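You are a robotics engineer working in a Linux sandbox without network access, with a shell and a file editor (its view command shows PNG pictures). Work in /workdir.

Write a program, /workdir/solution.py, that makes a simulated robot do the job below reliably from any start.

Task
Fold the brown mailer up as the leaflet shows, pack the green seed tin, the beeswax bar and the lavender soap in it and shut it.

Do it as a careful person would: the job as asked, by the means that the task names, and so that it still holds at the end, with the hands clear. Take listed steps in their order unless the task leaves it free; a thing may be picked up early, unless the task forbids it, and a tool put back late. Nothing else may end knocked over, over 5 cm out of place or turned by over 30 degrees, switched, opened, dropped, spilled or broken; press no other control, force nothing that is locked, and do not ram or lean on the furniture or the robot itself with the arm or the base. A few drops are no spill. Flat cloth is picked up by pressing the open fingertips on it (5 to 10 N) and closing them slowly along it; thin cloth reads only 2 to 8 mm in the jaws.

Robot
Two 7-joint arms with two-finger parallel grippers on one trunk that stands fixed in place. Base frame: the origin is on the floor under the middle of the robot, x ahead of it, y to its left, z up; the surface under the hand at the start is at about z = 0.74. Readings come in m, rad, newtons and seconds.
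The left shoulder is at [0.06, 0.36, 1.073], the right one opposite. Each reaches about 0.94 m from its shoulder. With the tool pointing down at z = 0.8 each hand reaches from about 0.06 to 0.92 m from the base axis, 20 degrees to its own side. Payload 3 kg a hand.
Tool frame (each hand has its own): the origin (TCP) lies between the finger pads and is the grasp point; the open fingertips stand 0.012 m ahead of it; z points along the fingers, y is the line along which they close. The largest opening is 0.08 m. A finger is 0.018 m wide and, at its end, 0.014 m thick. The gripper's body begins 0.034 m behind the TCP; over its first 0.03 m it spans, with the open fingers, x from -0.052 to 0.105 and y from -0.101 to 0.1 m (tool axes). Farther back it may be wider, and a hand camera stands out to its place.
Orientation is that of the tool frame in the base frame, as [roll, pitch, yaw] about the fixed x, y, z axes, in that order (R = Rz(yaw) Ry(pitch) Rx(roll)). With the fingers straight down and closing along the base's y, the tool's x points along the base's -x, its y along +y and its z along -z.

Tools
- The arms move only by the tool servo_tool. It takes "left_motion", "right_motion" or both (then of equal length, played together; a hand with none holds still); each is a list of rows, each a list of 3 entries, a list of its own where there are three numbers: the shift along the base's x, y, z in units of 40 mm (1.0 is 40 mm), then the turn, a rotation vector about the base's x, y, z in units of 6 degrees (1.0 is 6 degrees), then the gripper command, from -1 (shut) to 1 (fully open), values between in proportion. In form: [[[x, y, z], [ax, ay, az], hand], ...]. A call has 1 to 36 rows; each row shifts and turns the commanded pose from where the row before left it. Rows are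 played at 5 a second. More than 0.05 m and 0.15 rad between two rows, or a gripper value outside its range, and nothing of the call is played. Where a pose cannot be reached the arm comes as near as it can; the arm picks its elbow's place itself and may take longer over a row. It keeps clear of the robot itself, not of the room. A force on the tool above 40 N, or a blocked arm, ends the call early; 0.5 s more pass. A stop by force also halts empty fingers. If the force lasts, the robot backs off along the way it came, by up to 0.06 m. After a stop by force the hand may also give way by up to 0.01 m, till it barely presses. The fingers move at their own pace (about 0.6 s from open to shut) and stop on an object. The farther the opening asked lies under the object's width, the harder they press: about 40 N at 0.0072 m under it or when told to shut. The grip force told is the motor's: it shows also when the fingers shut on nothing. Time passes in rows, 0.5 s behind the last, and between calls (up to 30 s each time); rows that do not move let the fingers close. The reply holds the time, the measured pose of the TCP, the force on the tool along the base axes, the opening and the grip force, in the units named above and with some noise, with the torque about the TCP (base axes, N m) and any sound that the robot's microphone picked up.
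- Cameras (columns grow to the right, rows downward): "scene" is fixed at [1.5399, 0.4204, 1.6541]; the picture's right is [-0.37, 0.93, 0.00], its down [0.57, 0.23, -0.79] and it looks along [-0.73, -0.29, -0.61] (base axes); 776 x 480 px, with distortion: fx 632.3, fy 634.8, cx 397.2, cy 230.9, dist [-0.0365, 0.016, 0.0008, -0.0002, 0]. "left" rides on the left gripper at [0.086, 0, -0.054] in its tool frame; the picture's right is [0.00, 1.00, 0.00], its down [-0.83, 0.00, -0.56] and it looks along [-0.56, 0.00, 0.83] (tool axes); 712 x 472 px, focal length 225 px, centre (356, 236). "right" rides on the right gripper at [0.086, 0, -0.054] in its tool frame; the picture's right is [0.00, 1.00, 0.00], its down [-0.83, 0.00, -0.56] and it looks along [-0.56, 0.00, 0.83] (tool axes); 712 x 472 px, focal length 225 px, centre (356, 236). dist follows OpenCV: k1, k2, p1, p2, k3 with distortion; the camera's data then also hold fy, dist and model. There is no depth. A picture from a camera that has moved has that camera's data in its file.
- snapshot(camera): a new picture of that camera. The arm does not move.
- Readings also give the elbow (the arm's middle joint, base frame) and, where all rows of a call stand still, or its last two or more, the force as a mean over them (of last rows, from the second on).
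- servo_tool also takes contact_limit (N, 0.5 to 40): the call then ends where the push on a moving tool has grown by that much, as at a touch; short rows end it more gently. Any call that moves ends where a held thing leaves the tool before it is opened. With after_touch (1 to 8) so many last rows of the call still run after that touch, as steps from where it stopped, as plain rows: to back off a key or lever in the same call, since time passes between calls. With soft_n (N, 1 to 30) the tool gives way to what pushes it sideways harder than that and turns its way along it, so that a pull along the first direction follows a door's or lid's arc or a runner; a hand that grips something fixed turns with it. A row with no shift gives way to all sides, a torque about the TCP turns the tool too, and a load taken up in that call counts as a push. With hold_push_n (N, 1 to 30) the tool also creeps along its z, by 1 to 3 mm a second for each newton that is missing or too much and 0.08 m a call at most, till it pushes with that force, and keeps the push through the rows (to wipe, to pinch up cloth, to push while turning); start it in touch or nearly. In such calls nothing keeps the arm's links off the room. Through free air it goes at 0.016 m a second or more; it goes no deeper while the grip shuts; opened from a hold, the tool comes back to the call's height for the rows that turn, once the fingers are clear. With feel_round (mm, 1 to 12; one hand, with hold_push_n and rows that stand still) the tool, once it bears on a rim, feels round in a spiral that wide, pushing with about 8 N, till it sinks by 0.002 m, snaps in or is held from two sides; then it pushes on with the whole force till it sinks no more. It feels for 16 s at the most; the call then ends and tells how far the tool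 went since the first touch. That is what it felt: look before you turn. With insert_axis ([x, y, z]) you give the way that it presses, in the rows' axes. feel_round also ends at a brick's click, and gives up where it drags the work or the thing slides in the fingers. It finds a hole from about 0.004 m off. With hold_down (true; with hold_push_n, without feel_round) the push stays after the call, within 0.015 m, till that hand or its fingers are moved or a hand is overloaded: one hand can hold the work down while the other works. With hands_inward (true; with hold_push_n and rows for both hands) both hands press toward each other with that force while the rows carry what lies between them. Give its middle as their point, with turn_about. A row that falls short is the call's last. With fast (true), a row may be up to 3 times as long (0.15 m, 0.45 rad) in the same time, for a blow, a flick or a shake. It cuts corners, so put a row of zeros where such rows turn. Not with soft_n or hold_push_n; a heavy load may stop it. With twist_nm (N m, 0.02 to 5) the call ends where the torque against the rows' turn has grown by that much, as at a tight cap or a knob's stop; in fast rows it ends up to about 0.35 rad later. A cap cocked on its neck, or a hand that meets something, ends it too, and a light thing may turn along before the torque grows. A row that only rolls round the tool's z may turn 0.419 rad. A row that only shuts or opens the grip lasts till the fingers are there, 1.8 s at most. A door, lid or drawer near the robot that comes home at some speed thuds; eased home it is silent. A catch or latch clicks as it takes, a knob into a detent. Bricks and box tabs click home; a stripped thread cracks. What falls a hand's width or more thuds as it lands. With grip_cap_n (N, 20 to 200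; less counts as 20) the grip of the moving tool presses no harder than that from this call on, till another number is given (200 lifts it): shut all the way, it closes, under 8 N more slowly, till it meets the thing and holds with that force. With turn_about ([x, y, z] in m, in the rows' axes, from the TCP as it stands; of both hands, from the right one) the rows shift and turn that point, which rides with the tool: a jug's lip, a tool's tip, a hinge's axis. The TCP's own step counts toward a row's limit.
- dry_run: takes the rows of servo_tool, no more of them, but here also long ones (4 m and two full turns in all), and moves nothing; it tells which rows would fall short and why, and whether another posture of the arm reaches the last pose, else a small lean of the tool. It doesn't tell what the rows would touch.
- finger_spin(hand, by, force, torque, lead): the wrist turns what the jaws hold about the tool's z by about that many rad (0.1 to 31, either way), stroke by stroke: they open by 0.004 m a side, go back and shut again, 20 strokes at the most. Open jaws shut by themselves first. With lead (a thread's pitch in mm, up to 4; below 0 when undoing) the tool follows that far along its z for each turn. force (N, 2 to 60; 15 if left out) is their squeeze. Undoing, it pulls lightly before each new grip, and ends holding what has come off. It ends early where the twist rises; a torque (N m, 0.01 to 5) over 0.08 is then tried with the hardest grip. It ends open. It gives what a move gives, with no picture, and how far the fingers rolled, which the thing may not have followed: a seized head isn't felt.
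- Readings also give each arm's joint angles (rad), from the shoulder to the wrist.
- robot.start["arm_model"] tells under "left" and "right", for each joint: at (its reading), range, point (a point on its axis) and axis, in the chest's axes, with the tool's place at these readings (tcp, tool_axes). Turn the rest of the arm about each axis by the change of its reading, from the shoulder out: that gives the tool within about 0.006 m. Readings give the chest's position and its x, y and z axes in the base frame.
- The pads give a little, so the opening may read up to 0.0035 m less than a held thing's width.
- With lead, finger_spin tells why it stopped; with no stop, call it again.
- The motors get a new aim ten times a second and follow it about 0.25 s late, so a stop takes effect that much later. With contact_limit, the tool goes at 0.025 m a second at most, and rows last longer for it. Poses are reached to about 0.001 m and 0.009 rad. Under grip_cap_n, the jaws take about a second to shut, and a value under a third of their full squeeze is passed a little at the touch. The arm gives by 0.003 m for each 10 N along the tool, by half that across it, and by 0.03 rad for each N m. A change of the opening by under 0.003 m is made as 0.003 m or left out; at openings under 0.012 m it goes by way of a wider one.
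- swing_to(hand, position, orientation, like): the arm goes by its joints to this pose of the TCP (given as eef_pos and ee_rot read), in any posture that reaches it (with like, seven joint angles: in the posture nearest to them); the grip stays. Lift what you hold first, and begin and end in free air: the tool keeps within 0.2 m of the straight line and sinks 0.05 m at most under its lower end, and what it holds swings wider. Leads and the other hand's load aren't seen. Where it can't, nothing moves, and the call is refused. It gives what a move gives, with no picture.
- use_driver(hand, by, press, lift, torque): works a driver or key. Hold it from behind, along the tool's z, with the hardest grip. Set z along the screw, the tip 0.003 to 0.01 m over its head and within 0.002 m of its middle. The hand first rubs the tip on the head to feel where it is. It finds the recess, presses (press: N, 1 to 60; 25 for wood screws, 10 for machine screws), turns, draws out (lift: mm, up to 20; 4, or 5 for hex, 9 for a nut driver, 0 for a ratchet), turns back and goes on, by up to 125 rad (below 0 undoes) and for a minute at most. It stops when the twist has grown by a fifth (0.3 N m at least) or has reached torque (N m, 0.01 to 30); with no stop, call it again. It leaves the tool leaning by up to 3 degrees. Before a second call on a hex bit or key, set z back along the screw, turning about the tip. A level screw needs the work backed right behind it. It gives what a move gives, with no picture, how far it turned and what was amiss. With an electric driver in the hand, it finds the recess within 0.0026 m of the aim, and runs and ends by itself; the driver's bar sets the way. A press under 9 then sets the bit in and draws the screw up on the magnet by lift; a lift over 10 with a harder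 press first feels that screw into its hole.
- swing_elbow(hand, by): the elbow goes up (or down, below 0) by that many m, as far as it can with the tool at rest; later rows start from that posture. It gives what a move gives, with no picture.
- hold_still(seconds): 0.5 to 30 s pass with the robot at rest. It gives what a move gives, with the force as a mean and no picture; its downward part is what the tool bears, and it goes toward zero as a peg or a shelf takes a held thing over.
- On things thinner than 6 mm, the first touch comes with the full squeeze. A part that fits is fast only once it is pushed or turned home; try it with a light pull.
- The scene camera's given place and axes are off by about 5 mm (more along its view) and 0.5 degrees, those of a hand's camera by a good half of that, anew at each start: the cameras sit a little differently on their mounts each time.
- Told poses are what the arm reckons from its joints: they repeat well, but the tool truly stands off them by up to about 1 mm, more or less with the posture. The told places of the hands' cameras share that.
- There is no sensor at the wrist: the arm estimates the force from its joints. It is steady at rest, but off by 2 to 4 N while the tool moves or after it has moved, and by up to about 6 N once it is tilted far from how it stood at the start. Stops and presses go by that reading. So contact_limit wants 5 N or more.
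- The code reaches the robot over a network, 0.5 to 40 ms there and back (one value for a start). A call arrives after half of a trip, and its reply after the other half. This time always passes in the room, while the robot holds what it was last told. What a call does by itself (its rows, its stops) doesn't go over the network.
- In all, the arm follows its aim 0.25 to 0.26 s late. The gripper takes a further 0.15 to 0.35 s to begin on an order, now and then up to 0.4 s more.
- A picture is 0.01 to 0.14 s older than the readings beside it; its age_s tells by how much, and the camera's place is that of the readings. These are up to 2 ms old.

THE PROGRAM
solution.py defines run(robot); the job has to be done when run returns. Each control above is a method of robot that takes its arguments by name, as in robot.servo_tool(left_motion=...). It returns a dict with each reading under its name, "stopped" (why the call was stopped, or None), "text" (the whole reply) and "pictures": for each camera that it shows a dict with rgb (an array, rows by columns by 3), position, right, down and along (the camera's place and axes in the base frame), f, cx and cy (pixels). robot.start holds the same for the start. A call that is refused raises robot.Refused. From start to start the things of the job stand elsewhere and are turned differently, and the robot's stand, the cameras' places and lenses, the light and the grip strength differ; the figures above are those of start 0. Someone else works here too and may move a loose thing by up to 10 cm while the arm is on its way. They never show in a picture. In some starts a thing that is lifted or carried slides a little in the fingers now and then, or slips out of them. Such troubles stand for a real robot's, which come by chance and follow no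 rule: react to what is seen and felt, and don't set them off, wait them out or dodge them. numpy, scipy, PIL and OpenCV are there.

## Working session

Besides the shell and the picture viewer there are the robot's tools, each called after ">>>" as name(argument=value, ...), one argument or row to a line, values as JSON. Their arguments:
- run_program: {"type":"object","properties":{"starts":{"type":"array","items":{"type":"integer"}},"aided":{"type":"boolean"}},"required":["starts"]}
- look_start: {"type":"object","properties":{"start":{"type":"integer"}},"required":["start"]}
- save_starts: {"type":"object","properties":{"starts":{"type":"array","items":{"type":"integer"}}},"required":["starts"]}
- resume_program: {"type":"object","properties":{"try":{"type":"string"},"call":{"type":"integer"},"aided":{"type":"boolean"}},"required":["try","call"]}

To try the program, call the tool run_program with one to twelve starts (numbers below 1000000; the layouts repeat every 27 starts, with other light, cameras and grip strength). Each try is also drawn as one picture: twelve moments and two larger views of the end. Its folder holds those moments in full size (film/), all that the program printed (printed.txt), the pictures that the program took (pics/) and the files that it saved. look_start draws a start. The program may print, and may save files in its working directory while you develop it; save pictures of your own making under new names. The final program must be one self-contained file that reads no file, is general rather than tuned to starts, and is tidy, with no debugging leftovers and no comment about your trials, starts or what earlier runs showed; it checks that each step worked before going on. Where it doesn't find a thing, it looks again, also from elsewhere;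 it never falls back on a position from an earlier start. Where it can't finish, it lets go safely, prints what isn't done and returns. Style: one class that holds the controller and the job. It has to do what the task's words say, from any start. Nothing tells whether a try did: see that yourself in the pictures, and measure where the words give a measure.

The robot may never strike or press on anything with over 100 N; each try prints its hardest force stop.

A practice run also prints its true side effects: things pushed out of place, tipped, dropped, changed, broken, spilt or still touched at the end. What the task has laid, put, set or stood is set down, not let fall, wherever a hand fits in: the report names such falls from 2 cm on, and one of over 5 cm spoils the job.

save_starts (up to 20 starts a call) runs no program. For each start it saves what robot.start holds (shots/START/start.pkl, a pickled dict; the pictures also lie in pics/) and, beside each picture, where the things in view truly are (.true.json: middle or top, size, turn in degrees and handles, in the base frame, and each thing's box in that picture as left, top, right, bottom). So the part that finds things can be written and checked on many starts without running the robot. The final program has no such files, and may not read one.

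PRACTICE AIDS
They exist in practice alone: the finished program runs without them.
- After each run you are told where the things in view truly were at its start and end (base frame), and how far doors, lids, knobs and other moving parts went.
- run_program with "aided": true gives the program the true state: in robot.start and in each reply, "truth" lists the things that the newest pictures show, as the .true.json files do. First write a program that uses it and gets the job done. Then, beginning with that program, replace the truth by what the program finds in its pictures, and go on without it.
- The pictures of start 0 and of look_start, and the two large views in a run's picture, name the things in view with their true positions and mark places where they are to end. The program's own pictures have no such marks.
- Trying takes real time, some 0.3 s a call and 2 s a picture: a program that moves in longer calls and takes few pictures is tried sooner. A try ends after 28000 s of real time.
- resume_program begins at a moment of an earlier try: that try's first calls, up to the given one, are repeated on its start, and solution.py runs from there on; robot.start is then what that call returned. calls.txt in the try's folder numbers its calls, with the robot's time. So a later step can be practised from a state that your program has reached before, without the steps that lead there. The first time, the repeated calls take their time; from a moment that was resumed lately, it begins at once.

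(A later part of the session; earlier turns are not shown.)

```bash
cd /workdir && cat src/a_head.py && cat src/b_core.py
```

```text
"""Fold a roll-end mailer from its flat blank, pack three goods in it and shut it.

Lengths are in mm and angles in degrees. World points use the base's x and y, with z counted from the
table. Mailer points lie about the middle of its floor: x along the creases of the front and back
walls, y toward the lid. A pose is the place of the fingertips, the tool's axes and, if given, the
opening of the jaws.
"""
import contextlib
import itertools
import re
from functools import partial

import cv2
import numpy as np
from scipy.linalg import block_diag
from scipy.optimize import least_squares
from scipy.spatial.transform import Rotation

HANDS = ("left", "right")
OTHER = {"left": "right", "right": "left"}
SIDE = {"left": 1, "right": -1}
TABLE = 740.0
TIP = 12.6
UP = np.array([0.0, 0.0, 1.0])

# The arms: modified Denavit-Hartenberg rows, the sense of each reading, and where they stand.
LINKS = ((0, 0, 0), (0, 0, -90), (0, 316, 90), (82.5, 0, 90), (-82.5, 384, -90), (0, 0, 90), (88, 0, 90))
SENSE = {"left": np.array([-1, 1, -1, -1, -1, -1, -1]), "right": np.array([1, 1, 1, -1, 1, -1, 1])}
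SHOULDER = {"left": np.array([60, 360, 1073 - TABLE]), "right": np.array([60, -360, 1073 - TABLE])}
WRIST = 207 + TIP
STIFFNESS = 2.6  # newtons for each mm by which a hand is held off its aim
ARM = 17  # of an arm's spheres, so many cover its links and the rest its hand

# The leaflet's width, depth and height, and the height reckoned for anything else in the way.
LEAFLET = (420, 153, 265)
CLUTTER = 130

# The goods' length, width and height; which chroma differs from the table's, by how much, and from what height up.
GOODS = {
    "green seed tin": ((61, 43, 17), 0, -0.24, 10),
    "lavender soap": ((62, 40, 18), 1, -0.27, 0),
    "beeswax bar": ((66, 34, 17), 1, 0.27, 0),
}
ROUNDING = 3  # the radius of their edges

# In the order of packing: the side of the mailer, and the x at which each is let go and comes to rest.
PLACES = {"green seed tin": (1, 30, 46), "beeswax bar": (-1, -33, -50.5), "lavender soap": (0, -4.5, -4.5)}

# The point about which the flat blank needs least room to turn.
PIVOT = np.array([0.0, 37.0, 3.0])

# Outlines that have to stay clear: of the finished box, with the side flaps out, and with all flaps out.
BOX = [(x, y, z) for x in (-96, 0, 96) for y, z in ((-55, 0), (55, 0), (125, 200))]
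FLAPS = BOX + [(x, y, 0) for x in (-217, -150, 150, 217) for y in (-50, 0, 50)]
BLANK = FLAPS + [(x, y, 0) for x in (-135, -70, 0, 70, 135) for y in (-109, 120, 190, 260)]

# The orthophoto of the table: its cell size and the world place of every cell.
CELL = 4.0
GRID = np.stack(np.meshgrid(np.arange(100, 1150, CELL), np.arange(-650, 850, CELL), indexing="ij"), -1)
PLANE = np.dstack([GRID, np.zeros(GRID.shape[:2])])


def sin(degrees):
    return np.sin(np.radians(degrees))


def cos(degrees):
    return np.cos(np.radians(degrees))


def wrap(degrees):
    return (degrees + 180) % 360 - 180


def bearing(vector):
    return np.degrees(np.arctan2(vector[1], vector[0]))


def turn(x=0.0, y=0.0, z=0.0):
    """The matrix of a rotation vector."""
    return cv2.Rodrigues(np.radians([x, y, z], dtype=float))[0]


def turn_between(start, end):
    """The rotation vector that takes one set of axes to another."""
    return Rotation.from_matrix(end @ start.T).as_rotvec(degrees=True)


def down(camera, lean_y=0.0, lean_x=0.0):
    """Tool axes with the fingers down, the camera toward a bearing and the wrist leaning to +y and +x."""
    c, s = cos(camera), sin(camera)
    return turn(y=lean_x) @ turn(x=-lean_y) @ np.array([[c, s, 0], [s, -c, 0], [0, 0, -1.0]])


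def raised(pose, height):
    return (pose[0] + height * UP, *pose[1:])


def sides_of(outline):
    """The sides of a convex outline: start, way along, way out and length."""
    corners = np.c_[outline, np.zeros(len(outline))]
    for start, end in zip(corners, np.roll(corners, -1, 0)):
        length = np.linalg.norm(end - start)
        out = np.cross(end - start, UP) / length
        yield start, (end - start) / length, out * np.sign(out @ (start - corners.mean(0))), length


def rim_of(outline):
    """Points along both faces of a panel's rim, points a millimetre farther along, and points just beside the rim."""
    rim = []
    for (start, along, out, length), face in itertools.product(sides_of(outline), (0, 3)):
        count = int(length / 18) + 1
        for point in start + np.outer(np.arange(count) + 0.5, along) * length / count:
            rim.append((point + face * UP, point + face * UP + along, point + np.clip(face, 0.1, 2.9) * UP + 0.8 * out))
    return np.swapaxes(rim, 0, 1)


def cut_panels():
    """The blank's panels, parents first: name -> (parent, point on the crease, way out of it, outline)."""
    def across(half):
        return half + [(-x, y) for x, y in half[::-1]]

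    def along(half):
        return half + [(x, -y) for x, y in half[::-1]]

    panels = {
        "floor": (None, None, None, across([(93.3, -51.5), (93.3, 51.5)])),
        "front": ("floor", (0, -51.5), (0, -1), across([(90, -51.5), (90, -108.7)])),
        "back": ("floor", (0, 51.5), (0, 1), across([(90, 51.5), (90, 109.5)])),
        "lid": ("back", (0, 109.5), (0, 1), across([(82, 109.5), (82, 209.1)])),
        "tuck": ("lid", (0, 209.1), (0, 1), across([(81, 209.1), (81, 235), (74, 252), (58, 260.5)])),
    }
    ear = [(90, 54.2), (133, 54.2), (137, 58.2), (137, 90.8), (112, 104.9), (90, 106.5)]
    wing = [(82, 112.5), (90, 114), (98, 117), (106, 123), (114, 131), (123, 143), (130.5, 155), (130.5, 187), (82, 202)]
    for side in (1, -1):
        for name, parent, outline in (
                ("front ear", "front", [(x, -y) for x, y in ear]),
                ("back ear", "back", ear),
                ("outer", "floor", along([(93.3, 52.7), (151.3, 52.7)])),
                ("top", ("outer", side), along([(151.3, 48.5), (158.2, 48.5)])),
                ("inner", ("top", side), along([(158.2, 48.5), (214.6, 45.6)])),
                ("wing", "lid", wing)):
            outline = [(side * x, y) for x, y in outline]
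            panels[name, side] = (parent, (outline[0][0], 0), (side, 0), outline)
    return panels


PANELS = cut_panels()
CREASES = list(PANELS)[1:]
RIMS = {name: rim_of(panel[3]) for name, panel in PANELS.items()}
BOUNDS = {name: np.array([(*out[:2], out @ start) for start, _, out, _ in sides_of(panel[3])]) for name, panel in PANELS.items()}


class MailerJob:
    def __init__(self, robot):
        self.robot = robot
        self.reply = robot.start
        self.limits = np.array(robot.start["arm_model"]["left"]["range"]).T
        self.aim = {hand: self.pose(hand) for hand in HANDS}
        self.gap = {hand: self.opening(hand) for hand in HANDS}
        self.mounts = {camera: np.zeros(6) for camera in ("scene",) + HANDS}
        self.wood = {camera: np.zeros(3) for camera in self.mounts}
        self.state = np.zeros(3 + len(CREASES))
        self.goods = {}
        self.stowed = set()
        self.locked = set()
        self.balked = set()
        self.clicks = 0
        self.held = self.pressing = self.work_place = self.certainty = None
        self.leaflet = self.support = self.bare = self.siding = None
        self.clutter = np.full(GRID.shape[:2], np.inf)

    # ------------------------------------------------------------------ readings

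    def heed(self, reply):
        """Count the clicks that the robot has heard, and keep the readings of a reply that has any."""
        self.clicks += bool(re.search("heard:.*click", reply["text"]))
        if "left_eef_pos" in reply:
            self.reply = reply
        return reply

    def pose(self, hand):
        axes = Rotation.from_euler("xyz", self.reply[hand + "_ee_rot"]).as_matrix()
        return np.array(self.reply[hand + "_eef_pos"]) * 1000 - TABLE * UP + TIP * axes[:, 2], axes

    def joints(self, hand):
        return np.array(self.reply[hand + "_joint angles"])

    def opening(self, hand):
        return self.reply[hand + "_finger_gap"] * 1000

    @property
    def centre(self):
        return np.array([*self.state[:2], 0.0])

    @property
    def yaw(self):
        return self.state[2]

    def angle(self, crease):
        return self.state[3 + CREASES.index(crease)]

    def expect(self, angles):
        for crease, angle in angles.items():
            self.state[3 + CREASES.index(crease)] = angle

    def world(self, pose):
        """A pose given about the mailer, in the world."""
        spin = turn(z=self.yaw)
        return (self.centre + spin @ pose[0], spin @ pose[1], *pose[2:])

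    def local(self, point):
        return (point - self.centre) @ turn(z=self.yaw)

    def footprint(self, *place):
        """The cells that the flat blank covers, as it lies or at another place and turn."""
        return self.stencil([panel[3] for panel in PANELS.values()], *place or (self.centre, self.yaw))

    def folded(self):
        """For each panel, the turn and shift that take it from the flat blank to its place in the world."""
        places = {"floor": (turn(z=self.yaw), self.centre)}
        for crease, angle in zip(CREASES, self.state[3:]):
            parent, point, way, _ = PANELS[crease]
            spin, shift = places[parent]
            fold, point = turn(way[1] * angle, -way[0] * angle), np.array([*point, 1.5])
            places[crease] = spin @ fold, shift + spin @ (point - fold @ point)
        return places

    def rims(self):
        return np.hstack([RIMS[name] @ spin.T + shift for name, (spin, shift) in self.folded().items()])

    def card_points(self):
        """World points along the rims of all panels."""
        return np.vstack([RIMS[name][0, RIMS[name][0, :, 2] > 0] @ spin.T + shift for name, (spin, shift) in self.folded().items()])

    # ------------------------------------------------------------------ the arms' shape

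    @staticmethod
    def chain(hand, joints):
        """The frames of the seven links and of the fingertips."""
        frame = np.eye(4)
        frame[:3, 3] = SHOULDER[hand]
        frames = []
        for (a, d, twist), angle in zip(LINKS, SENSE[hand] * joints + (0, 0, 0, 0, 0, np.pi, 0)):
            c, s, ct, st = np.cos(angle), np.sin(angle), 1 - abs(twist) / 90, twist / 90
            frame = frame @ [[c, -s, 0, a], [s * ct, c * ct, -st, -st * d], [s * st, c * st, ct, ct * d], [0, 0, 0, 1]]
            frames.append(frame)
        return np.array(frames + [frame @ [[-1, 0, 0, 0], [0, -1, 0, 0], [0, 0, 1, WRIST], [0, 0, 0, 1]]])

    @staticmethod
    def hand_spheres(gap=0.0):
        """Spheres (x, y, z, radius) about the fingertips that cover fingers, gripper, camera and wrist."""
        body = [(0, y, z, 22) for y in np.linspace(-80, 80, 7) for z in (-68, -100)]
        fingers = [(0, side * (gap / 2 + radius * 0.85), z, radius)
                   for side in (-1, 1) for z, radius in ((-8, 8), (-21, 10), (-36, 13))]
        camera = [(95, 0, -80, 21), (60, 0, -98, 12), (-42, -8, -62, 11), (-42, 8, -62, 11), (-42, 0, -82, 13)]
        return np.array(body + fingers + camera + [(0, 0, z, 45) for z in (-150, -190, -230, -265)])

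    def hand_at(self, tip, axes, gap=0.0):
        balls = self.hand_spheres(gap)
        return np.c_[tip + balls[:, :3] @ axes.T, balls[:, 3]]

    def spheres(self, hand, joints, gap=0.0):
        """World spheres that cover a whole arm; the left arm is the right one's mirror image."""
        side = 1 if hand == "right" else -1
        frames = self.chain(hand, joints)
        links = {
            2: [(0, 0, z, 62) for z in (-220, -165, -110, -50)],
            3: [(0, 0, z, 62) for z in (-60, 0, 60)],
            4: [(0, 0, z, 60) for z in (-310, -260, -210)] + [(0, side * 78, z, 35) for z in (-200, -150, -100, -50)]
               + [(0, side * 75, 0, 52)],
            5: [(0, 0, 0, 52), (45, 20, 0, 52)],
            7: self.hand_spheres(gap),
        }
        return np.vstack([np.c_[np.array(balls)[:, :3] @ frames[link, :3, :3].T + frames[link, :3, 3], np.array(balls)[:, 3]]
                          for link, balls in links.items()])

    def solve(self, hand, pose, joints, rounds=40):
        """Joints that reach a pose by least steps, as the robot's own controller takes them, and the miss."""
        for _ in range(rounds):
            frames = self.chain(hand, joints)
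            tip = frames[7, :3, 3]
            error = np.r_[pose[0] - tip, 3.5 * turn_between(frames[7, :3, :3], pose[1])]
            miss = np.linalg.norm(error)
            if miss < 0.5:
                break
            axes = frames[:7, :3, 2] * SENSE[hand][:, None]
            rates = np.c_[np.cross(axes, tip - frames[:7, :3, 3]), 200 * axes].T
            step = rates.T @ np.linalg.solve(rates @ rates.T + 100 * np.eye(6), error * min(1, 80 / miss))
            joints = np.clip(joints + step, *self.limits)
        return joints, miss

    @staticmethod
    def spare_reach(hand, tips, axes):
        """How much farther from the shoulder the wrist could be with the fingertips at these places."""
        wrist = tips - WRIST * axes[:, 2] - SHOULDER[hand]
        along = wrist @ axes[:, 2]
        across = np.linalg.norm(wrist - along[..., None] * axes[:, 2], axis=-1)
        return 719 - np.hypot(along, across - 88)

    def room(self, points, but=()):
        """How far world points are from the leaflet, the clutter and the loose goods."""
        room = np.maximum(self.at(self.clutter, points), points[..., 2] - CLUTTER)
        if self.leaflet:
            width, depth, height = LEAFLET
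            x, y, z = np.moveaxis((points - self.leaflet[0]) @ turn(z=self.leaflet[1]), -1, 0)
            face = (z * depth - y * height) / np.hypot(depth, height)
            room = np.minimum(room, np.max([np.abs(x) - width / 2, face, z - height, y - depth - 50], 0))
        for name, (centre, yaw) in self.goods.items():
            if name not in (*but, self.held):
                beyond = np.abs((points - centre) @ turn(z=yaw)) - np.multiply(GOODS[name][0], (0.5, 0.5, 1))
                room = np.minimum(room, np.linalg.norm(beyond.clip(0), axis=-1))
        return room

    def hand_room(self, tips, axes, gap=0.0, but=()):
        """The room round a hand with its fingertips at each of these places."""
        balls = self.hand_spheres(gap)
        return (self.room(np.asarray(tips)[..., None, :] + balls[:, :3] @ axes.T, but) - balls[:, 3]).min(-1)

    @staticmethod
    def apart(these, those):
        """For each of these spheres, its distance from the nearest of those."""
        return (np.linalg.norm(these[:, None, :3] - those[:, :3], axis=2) - those[:, 3]).min(1) - these[:, 3]

    def fixtures(self, hand):
        """Spheres over both shoulders' columns, the other shoulder and the mailer."""
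        columns = [(*SHOULDER[side][:2], z, 70) for side in HANDS for z in (20, 100, 180)] + [(*SHOULDER[OTHER[hand]], 90)]
        card = self.card_points()
        return np.vstack([columns, np.c_[card, np.full(len(card), 4)]])

    def surroundings(self, hand):
        other = OTHER[hand]
        return np.vstack([self.spheres(other, self.joints(other), self.gap[other]), self.fixtures(hand)])

    def clearance(self, balls, around):
        """How far an arm, beyond its shoulder, is from anything else, and its forearm from folding onto it."""
        others = np.minimum(self.apart(balls, around), np.minimum(self.room(balls[:, :3]), balls[:, 2]) - balls[:, 3])
        return min(others[2:].min(), 2 * (self.apart(balls[10:15], balls[:3]).min() - 48))

    @staticmethod
    def narrow(room):
        return max(0, 50 - room) ** 2 / 10

    def follow(self, hand, joints, way, around):
        """What it costs to servo through poses from these joints, and the arm's spheres at each of them."""
        path, misses = [], []
        for pose in way:
            joints, miss = self.solve(hand, pose, joints, 15)
            path.append(joints)
            misses.append(miss)
        path, shapes = np.array(path), np.array([self.spheres(hand, joints, self.gap[hand]) for joints in path])
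        cramped = max(0, 28 - 100 * np.abs(path[:, None] - self.limits).min())
        inward, stretch = max(0, -path[:, 2].min()), max(0, 1.05 - path[:, 3].min())
        room = min(self.clearance(balls[:ARM], around) for balls in shapes)
        return 30 * max(misses) + cramped ** 2 / 8 + 80 * inward ** 2 + 500 * stretch ** 2 + self.narrow(room), shapes

    def postures(self, hand, way, around):
        """Postures in which to begin a way, the plainest first: cost, joints and the spheres along the way."""
        heading = np.radians(bearing(way[0][0] - SHOULDER[hand])) * SENSE[hand][0]
        middle = self.limits[:, 6].mean()
        for wrist, swivel in itertools.product((0, 2, -2), (0, 0.7, -0.7, 1.4)):
            seed = np.array([heading - 0.8 * swivel, 0.3 + 0.4 * abs(swivel), swivel, 1.9, wrist, 0.9, 0])
            seed[6] = np.radians(bearing(way[0][1][:, 0] @ self.chain(hand, seed)[7, :3, :3])) * SENSE[hand][6]
            seed[6] = np.clip((seed[6] - middle + np.pi) % (2 * np.pi) - np.pi + middle, *self.limits[:, 6])
            joints, _ = self.solve(hand, way[0], seed)
            cost, shapes = self.follow(hand, joints, way, around)
            cost += 8 * abs(swivel) + 3 * abs(wrist) + np.abs(joints - self.joints(hand)).max()
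            yield cost, joints, shapes

    def effort(self, hand, way):
        """The cost of a way in its best posture, with the other arm out of the way."""
        return min(option[0] for option in self.postures(hand, way, self.fixtures(hand)))

    def posture(self, hand, way, partner=()):
        """The cost and the joints of the best posture for a way that leaves room for the other hand's coming one."""
        other = OTHER[hand]
        partners = list(self.postures(other, partner, self.fixtures(other))) if partner else []
        options = []
        for cost, joints, mine in self.postures(hand, way, self.fixtures(hand) if partner else self.surroundings(hand)):
            cost += min([more + self.narrow(min(self.apart(np.vstack(these[:, :ARM]), np.vstack(those)).min()
                                                for these, those in ((mine, theirs), (theirs, mine))))
                         for more, _, theirs in partners], default=0)
            options.append((cost, joints))
            if cost < 8:
                break
        return min(options, key=lambda option: option[0])

    # ------------------------------------------------------------------ moving

    def move(self, left=(), right=(), step=30.0, sweep=7.0, retries=2, **options):
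        """Servo through world poses, both hands in time. Returns why the robot stopped early, if it did."""
        ways = {hand: way for hand, way in zip(HANDS, (left, right)) if len(way)}
        rows, heading = {hand: [] for hand in ways}, []
        for index in range(max(map(len, ways.values()))):
            legs = {}
            for hand, way in ways.items():
                (was, were), (tip, axes, *gap) = self.aim[hand], way[min(index, len(way) - 1)]
                legs[hand] = tip - was - TIP * (axes - were)[:, 2], turn_between(were, axes)
                self.aim[hand], self.gap[hand] = (np.array(tip, float), axes), gap[0] if gap else self.gap[hand]
            size = max(max(np.linalg.norm(shift) / step, np.linalg.norm(spin) / sweep) for shift, spin in legs.values())
            count = int(size + 0.999) or 1
            heading += [index] * count
            for hand, (shift, spin) in legs.items():
                jaws = min(self.gap[hand] / 40 - 1, 1)
                rows[hand] += [[(shift / count / 40).tolist(), (spin / count / 6).tolist(), jaws]] * count
        for first in range(0, len(heading), 36):
            self.heed(self.robot.servo_tool(**{hand + "_motion": rows[hand][first:first + 36] for hand in rows}, **options))
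            stop, aims = self.reply["stopped"], dict(self.aim)
            if not stop and "out of reach" in self.reply["text"]:
                self.aim.update({hand: self.pose(hand) for hand in ways})
                if max(np.linalg.norm(self.aim[hand][0] - aims[hand][0]) for hand in ways) > 6:
                    raise ValueError("a pose is out of reach")
                break
            if not stop:
                continue
            touched = "as much as was asked" in stop or "left the tool" in stop
            self.aim.update({hand: self.pose(hand) for hand in (ways if touched else HANDS)})
            if touched:
                return stop
            snagged = re.search(rf"row (\d+) \({self.pressing} hand\)", stop)
            if not snagged or not retries:
                raise RuntimeError(stop)
            if self.pressing not in ways:
                self.go(self.pressing, aims[self.pressing], step=4, retries=0)
            index = heading[min(first + int(snagged[1]), len(heading)) - 1]
            return self.move(left[index:] or left[-1:], right[index:] or right[-1:], step, sweep, retries - 1, **options)
        for hand in ways:
            if np.linalg.norm(self.pose(hand)[0] - self.aim[hand][0]) > 16:
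                raise RuntimeError(f"the {hand} hand is held back")
        return None

    def go(self, hand, *way, **options):
        return self.move(**{hand: way}, **options)

    def work(self, hand, *way, **options):
        """Servo through poses given about the mailer."""
        return self.go(hand, *map(self.world, way), **options)

    def shift(self, hand, by=(0, 0, 0), back=0.0, **options):
        """Move a hand by a world vector and back along its fingers."""
        tip, axes = self.aim[hand]
        return self.go(hand, (tip + by - back * axes[:, 2], axes), **options)

    def rise(self, hand, height):
        """Go straight up, or as far up as the arm can."""
            return self.shift(hand, height * UP, step=18)

    def grip(self, hand, gap, force=200):
        self.go(hand, (*self.aim[hand], gap), grip_cap_n=force)

    def wait(self, seconds):
        if self.heed(self.robot.hold_still(seconds=seconds))["stopped"]:
            raise RuntimeError(self.reply["stopped"])

    def press(self, hand, force, axes=None):
        """Press the fingertips straight down on flat card, by aiming so far under it that the arm gives."""
        tip, were = self.aim[hand]
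        self.pressing = hand
        for _ in range(2):
            level = min(self.pose(hand)[0][2], 5.5)
            self.go(hand, (np.array([*tip[:2], level - force / STIFFNESS]), were if axes is None else axes), step=4, sweep=3)
        if self.pose(hand)[0][2] > 10:
            raise RuntimeError(f"the {hand} hand is not pressing on flat card")

    def lift_off(self, height):
        """Raise the hand that presses on the card."""
        tip, axes = self.aim[self.pressing]
        self.go(self.pressing, (np.array([*tip[:2], 10]), axes), (np.array([*tip[:2], 10 + height]), axes), step=12)
        self.pressing = None

    def let_go(self, hand, gap=30, back=50):
        """Open and draw back; shutting the jaws there tells whether the card has clung to a finger."""
        tip, axes = self.aim[hand]
        for _ in range(4):
            self.grip(hand, gap)
            self.go(hand, *[(tip - distance * axes[:, 2], axes) for distance in (4, 10, 18, 28, back)], step=16)
            self.grip(hand, 0, 20)
            if self.opening(hand) < 1.2:
                return
            self.go(hand, (tip, axes), step=8, contact_limit=8)
        raise RuntimeError(f"the card clings to the {hand} hand")

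    def routes(self, hand, way, partner=()):
        """Free swings to the first of these world poses, in the posture that suits them all: both ends, and the joints."""
        around = self.surroundings(hand)
        goal = self.posture(hand, way, partner)[1]

        def room_at(joints):
            return self.clearance(self.spheres(hand, joints, self.gap[hand]), around)

        def climb(pose, joints, height):
            path, strain, rise = [joints], 0, max(0, height - pose[0][2])
            for _ in range(int(rise / 20)):
                joints, miss = self.solve(hand, raised(pose, 20), joints)
                if miss > 1:
                    break
                strain = max(strain, np.abs(joints - path[-1]).max() - 0.14)
                pose = raised(pose, 20)
                path.append(joints)
            return pose[:2], path[-1], path[:0:-2], strain

        least, others = min(0, room_at(self.joints(hand))), []
        for heights in ((0, 0), (150, 0), (150, 150), (260, 0), (0, 260), (260, 260), (350, 350), (450, 450)):
            ends, (start, end), climbs, strains = zip(*map(climb, (self.aim[hand], way[0]), (self.joints(hand), goal), heights))
            swing = np.linspace(start, end, 14)[1:-1]
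            room = min(map(room_at, itertools.chain(swing, *climbs)))
            tips, line = np.array([self.chain(hand, joints)[7, :3, 3] for joints in swing]), np.linspace(ends[0][0], ends[1][0], 20)
            if tips[:, 2].min() < line[:, 2].min() - 35 or np.linalg.norm(tips[:, None] - line, axis=2).min(1).max() > 180:
                room = min(room, line[:, 2].min() - 50 - LEAFLET[2])  # the robot will find a way of its own
            if room >= 25 and not any(strains):
                yield ends, end
            elif room >= least:
                others.append((100 * sum(strains) - min(room, 25), ends, end))
        yield from (route[1:] for route in sorted(others, key=lambda route: route[0]))

    def travel(self, hand, *way, partner=(), yielding=False):
        """Swing to the first of these world poses. Where no way is free, the arm unfolds, or the other one yields if it is idle."""
        for (start, (tip, axes)), joints in self.routes(hand, way, partner):
            try:
                if np.linalg.norm(start[0] - self.aim[hand][0]) > 1:
                    self.go(hand, start, step=40)
                position = ((tip - TIP * axes[:, 2] + TABLE * UP) / 1000).tolist()
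                orientation = Rotation.from_matrix(axes).as_euler("xyz").tolist()
                self.heed(self.robot.swing_to(hand=hand, position=position, orientation=orientation, like=joints.tolist()))
            except (ValueError, self.robot.Refused):
                continue
            if self.reply["stopped"]:
                raise RuntimeError(self.reply["stopped"])
            self.aim[hand] = self.pose(hand)
            if np.linalg.norm(tip - way[0][0]) > 1 or way[0][2:] not in ((), (self.gap[hand],)):
                self.go(hand, way[0], step=40)
            return
        other, outward = OTHER[hand], (self.aim[hand][0] - SHOULDER[hand]) * (1, 1, 0)
        if np.linalg.norm(outward) < 320:
            self.shift(hand, outward * (360 / np.linalg.norm(outward) - 1))
        elif yielding or self.aim[other][0][2] < 200:
            raise RuntimeError(f"no free way for the {hand} hand")
        else:
            self.travel(other, (np.array([420, 480 * SIDE[other], 400]), down(110 * SIDE[other])), yielding=True)
            yielding = True
        self.travel(hand, *way, partner=partner, yielding=yielding)

    def come(self, hand, *way, partner=()):
        """Travel to the first of these poses about the mailer."""
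        self.travel(hand, *map(self.world, way), partner=[self.world(pose) for pose in partner])

    def make_way(self, hand, *places):
        """Take the other hand well out of the way of this one's work, which may lead to these places."""
        other = OTHER[hand]
        self.park(other, least=max([350, *(SIDE[other] * place[1] + 230 for place in places)]))

    def park(self, *hands, least=-np.inf):
        """Take hands up and aside, with their cameras on the mailer."""
        for hand in sorted(hands, key=lambda hand: (self.aim[hand][0][2] > 300, -self.aim[hand][0][2])):
            side = SIDE[hand]
            y = side * max(side * self.centre[1] + 200, least)
            tip, axes = np.array([np.clip(self.centre[0] - 60, 440, 520), y, 315]), down(110 * side, 18 * side)
            if np.linalg.norm(tip - self.aim[hand][0]) > 40 or np.linalg.norm(turn_between(self.aim[hand][1], axes)) > 10:
                self.travel(hand, (tip, axes))
```

```bash
cd /workdir && cat src/e_goods.py
```

```text
    # ------------------------------------------------------------------ choosing where to work

    def stations(self, poses, outline, yaw, near, but=(), stay=0, swivels=(0, -10, 10)):
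        """Places and turns of the mailer, close to these, at which the hands can take their poses; the best first.

        The poses (by hand) and the outline, which has to stay clear, are given about the mailer.
        """
        steps = np.arange(-240, 241, 12)
        places = near + np.array([(x, y, 0) for x in steps for y in steps])
        places = places[self.at(self.support, places) > 45]
        options = []
        for turned in yaw + np.array(swivels):
            spin = turn(z=turned)
            fit = np.minimum(self.room(places[:, None] + np.array(outline) @ spin.T, but).min(1) / 20, 1)
            for hand, way in poses.items():
                for tip, axes, *gap in way:
                    tips, axes = places + spin @ tip, spin @ axes
                    outward = np.linalg.norm((tips - SHOULDER[hand])[:, :2], axis=1)
                    reach = np.minimum(self.spare_reach(hand, tips, axes), outward - 300)
                    fit = np.min([fit, reach / 25, self.hand_room(tips, axes, *gap, but=but) / 16,
                                  self.at(self.support, tips) / 25 + (tip[2] > 7)], 0)
            score = 100 * fit + self.at(self.support, places).clip(0, 120) / 2.5
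            score -= np.linalg.norm((places - near) * (2, 1, 0), axis=1) / 8 + abs(turned - yaw) / 1.5
            score += stay * (turned == yaw) * (places == near).all(1)
            options += zip(score, places, itertools.repeat(turned))
        return sorted(options, key=lambda option: -option[0])

    def first_free(self, stations):
        """The best of these places and turns, given that the card must not shove anything on its way there."""
        card, best = self.local(self.card_points()), (-np.inf,)
        for score, place, yaw in stations:
            if score < best[0]:
                break
            shift, by = place - self.centre, wrap(yaw - self.yaw)
            room = min(self.room(self.centre + t * shift + card @ turn(z=self.yaw + t * by).T).min()
                       for t in np.linspace(0.15, 1, 8))
            best = max(best, (score - 10 * max(0, 10 - room), place, yaw), key=lambda option: option[0])
        return best[1:]

    # ------------------------------------------------------------------ the goods

    def grips(self, name, leans, place=None):
        """Ways to take one of the goods, as it lies or at another place: cost, hand, world pose and the width in the jaws."""
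        centre, yaw = place or self.goods[name]
        size = GOODS[name][0]
        card = self.card_points()
        card = np.c_[card, np.zeros(len(card))][card[:, 2] > 8]
        options = []
        for quarter, lean, skew, inset in itertools.product(range(4), leans, (0, -12, 12, -24, 24), (0, 9, 16)):
            width, span = size[1 - quarter % 2], size[quarter % 2]
            gap = min(80, width + 22 + abs(skew) / 2)
            if lean > 0 and (quarter % 2 or skew or inset) or quarter % 2 and (abs(skew) > 12 or inset > span / 2 - 7):
                continue
            spin = turn(z=yaw + 90 * quarter)
            axes = spin @ turn(z=skew) @ down(0, 0, lean)
            tip = centre + spin @ (-inset, 0, 6.4 + 4.5 * sin(abs(lean))) + 5 * axes[:, 2] * (1, 1, 0)
            from_card = self.apart(self.hand_at(tip, axes, gap), card).min() if len(card) else np.inf
            room = min(self.hand_room(tip, axes, gap, but=[name]), from_card)
            cost = 0.3 * abs(lean) + 0.6 * abs(skew) + inset + 8 * (quarter % 2) + 3 * max(0, 12 - room)
            for hand in HANDS:
                spare = self.spare_reach(hand, tip, axes)
                across = max(0, -SIDE[hand] * centre[1]) / 20
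                options.append((cost + across + max(0, 25 - spare) ** 2 / 12, hand, (tip, axes, gap), width))
        return sorted(options, key=lambda option: option[0])

    def pick(self, name, leans, then=()):
        """Take one of the goods with a hand that can then take these poses. Returns it, and its pose about the good."""
        later = {hand: self.effort(hand, then) if then else 0 for hand in HANDS}
        for _ in range(5):
            grips = self.grips(name, leans)
            options = [(cost + (later[hand] + self.effort(hand, [raised(pose, 70), pose])) / 3, hand, pose, width)
                       for side in HANDS for cost, hand, pose, width in [grip for grip in grips if grip[1] == side][:4]]
            _, hand, (tip, axes, gap), width = min(options, key=lambda option: option[0])
            centre, yaw = self.goods[name]
            hold = (tip - centre) @ turn(z=yaw), turn(z=-yaw) @ axes, gap

            def pose():
                centre, yaw = self.goods[name]
                return centre + turn(z=yaw) @ hold[0], turn(z=yaw) @ hold[1], gap

            self.make_way(hand)
            self.travel(hand, raised(pose(), 70), pose())
            if self.look_at_good(name, hand) > 25:
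                continue
            self.go(hand, raised(pose(), 24), step=15)
            if self.look_at_good(name, hand) < 6 and not self.go(hand, pose(), step=6, contact_limit=8) \
                    and self.look_at_good(name, hand) < 6:
                self.grip(hand, 0, 20)
                self.shift(hand, 12 * UP, step=6)
                if abs(self.opening(hand) - width + 1) < 4.5:
                    self.held = name
                    return hand, hold
                self.shift(hand, -12 * UP, step=6, contact_limit=6)
                self.grip(hand, gap)
            self.rise(hand, 70)
            self.look_at_good(name, hand)
        raise RuntimeError(f"could not take hold of the {name}")

    def still_held(self, hand, stop):
        """Check after a move that the jaws have not lost what they carry."""
        if self.opening(hand) < 25:
            raise RuntimeError(f"the {self.held} slipped out of the jaws")
        if stop:
            raise RuntimeError(stop)

    def set_down(self, hand):
        """Lower what a hand holds till it rests, let it go and rise."""
        tip, axes = self.aim[hand]
        lowest = np.array([*tip[:2], 4 + 4.5 * np.hypot(*axes[:2, 2])])
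        for _ in range(3):
            if not self.go(hand, (lowest, axes), step=4, contact_limit=6) or self.pose(hand)[0][2] < lowest[2] + 8:
                break
        self.grip(hand, self.opening(hand) + 16)
        self.rise(hand, 60)

    def awkward(self, name, place=None):
        """What it costs to take one of the goods in the way that it is packed."""
        return self.grips(name, (5,), place)[0][0]

    def in_the_way(self):
        return [name for name, (centre, _) in self.goods.items()
                if name not in self.stowed and (self.at(self.siding, centre) < 30 or self.awkward(name) > 45)]

    def clear_table(self):
        """Move the goods out of the way of the work; one that lies far off is drawn nearer first, if that helps."""
        for _ in range(2 * len(GOODS)):
            if not self.in_the_way():
                break
            name = min(self.in_the_way(), key=lambda name: np.linalg.norm(self.goods[name][0]))
            hand, hold = self.pick(name, (0, -15, -28, -36, -42))
            lean, options = np.degrees(np.arccos(min(1, -hold[1][2, 2]))), []
            for rank, spot in enumerate(self.spots(hand, lean)):
                options += [(cost + 6 * rank, *more) for cost, *more in self.carries(hand, hold, spot)]
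                if min(option[0] for option in options) < 40:
                    break
            _, way, place = min(options, key=lambda option: option[0])
            self.still_held(hand, self.go(hand, *way[:-1], raised(way[-1], 10), step=25))
            self.set_down(hand)
            if lean < 10 or np.linalg.norm(place[0] - self.goods[name][0]) < 20:
                self.stowed.add(name)
            self.goods[name], self.held = place, None
            self.look_at_good(name, hand)
        self.review()

    def spots(self, hand, lean):
        """Free places for what a hand holds, the best first: beside the work and then, for a leaning hand, on the way there."""
        others = [np.linalg.norm(PLANE - centre, axis=2) - 84 for name, (centre, _) in self.goods.items() if name != self.held]
        reach, away = np.linalg.norm(GRID - SHOULDER[hand][:2], axis=2), np.linalg.norm(PLANE - self.work_place[0], axis=2)
        free = np.min([self.support - 38, self.room(PLANE, GOODS) - 90, *others], 0)
        beside = np.min([free, self.siding - 40, reach - 330 - 9 * lean, 740 - reach, 420 - away], 0)
        beside = beside.clip(None, 4) - (reach + 2 * away) / 300
        nearer = np.minimum(free, 690 - reach).clip(None, 4) - np.linalg.norm(PLANE - self.goods[self.held][0], axis=2) / 100
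        for score in [beside] * 4 + [nearer] * 2:
            if score is beside and lean > 10 and score.max() < -5 or score is nearer and lean < 10:
                continue
            spot = PLANE[np.unravel_index(score.argmax(), score.shape)]
            yield spot + 3 * self.at(self.footprint(), spot) * UP
            score[np.linalg.norm(PLANE - spot, axis=2) < 60] = -np.inf

    def carries(self, hand, hold, spot):
        """Ways to carry what a hand holds low over the table to a spot: cost, poses, and how it then lies."""
        centre, yaw = self.goods[self.held]
        around = self.surroundings(hand)
        bend = (self.work_place[0] - (centre + spot) / 2) * (np.linalg.norm(spot - centre) > 250)
        for by in sorted(range(-180, 181, 30), key=abs):
            way = []
            for t, rise in [(t, 36) for t in np.linspace(0, 1, 10)] + [(1, 0), (1, 60)]:
                spin = turn(z=yaw + by * np.clip(2 * t - 0.2, 0, 1))
                way.append((centre + (spot - centre) * t + 2 * t * (1 - t) * bend + spin @ hold[0] + rise * UP, spin @ hold[1]))
            legs = [(np.linspace(start, end, 6), axes) for (start, _), (end, axes) in zip(way, way[1:])]
            room = min(min(self.hand_room(tips, axes, hold[2] - 10).min(), self.room(tips).min() - 30) for tips, axes in legs[1:])
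            cost = abs(by) / 15 + min(self.awkward(self.held, (spot, yaw + by)), 80)
            cost += 1000 - room if room < 8 else self.follow(hand, self.joints(hand), way, around)[0]
            yield cost, way[:-1], (spot, yaw + by)
            if cost < 15:
                return

    def pack(self, name):
        """Put one of the goods in the mailer, unless it lies there; from then on it is part of it."""
        def inside():
            return (np.abs(self.local(self.goods[name][0])[:2]) < (64, 30)).all()

        if not inside():
            self.put_in(name)
        if inside():
            del self.goods[name]

    def put_in(self, name):
        """Set one of the goods down in the mailer and slide it to its place, clear of the next one."""
        side, release, rest = PLACES[name]
        width = GOODS[name][0][1]
        axes = down(-90, -5)
        over, low = (np.array([release, -4.0, 100]), axes), (np.array([release, 1, 17 if side else 22.5]), axes)
        start, end = (release - side * (width / 2 + 22), rest - side * (width / 2 + 12))
        slide = [(np.array([x, 1, 17]), axes) for x in (start, end, end - side * 8)]
        out = [(np.array([0, y, z]), axes) for y, z in ((-4, 70), (-4, 120), (-34, 150))]
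        hand, _ = self.pick(name, (5,), [self.world(pose) for pose in (over, low, *slide[:2], out[-1])])
        self.still_held(hand, self.rise(hand, 70))
        self.come(hand, (np.array([release, -45.0, 105]), axes), over, low, *slide[:2], out[-1])
        self.look()
        self.still_held(hand, self.work(hand, over, raised(low, 20), step=15))
        self.work(hand, low, step=5, contact_limit=8)
        self.grip(hand, width + 7)
        self.work(hand, raised(low, 15), step=5)
        if side:
            self.work(hand, raised(slide[0], 15), step=10)
            self.grip(hand, 0)
            self.work(hand, *slide, step=5)
        self.work(hand, *out[:2], step=20)
        self.goods[name], self.held = (self.centre + turn(z=self.yaw) @ (rest, 0, 3), self.yaw + 90), None
        self.look_at_good(name, hand)
        self.shift(hand, turn(z=self.yaw) @ (out[2][0] - out[1][0]))
```

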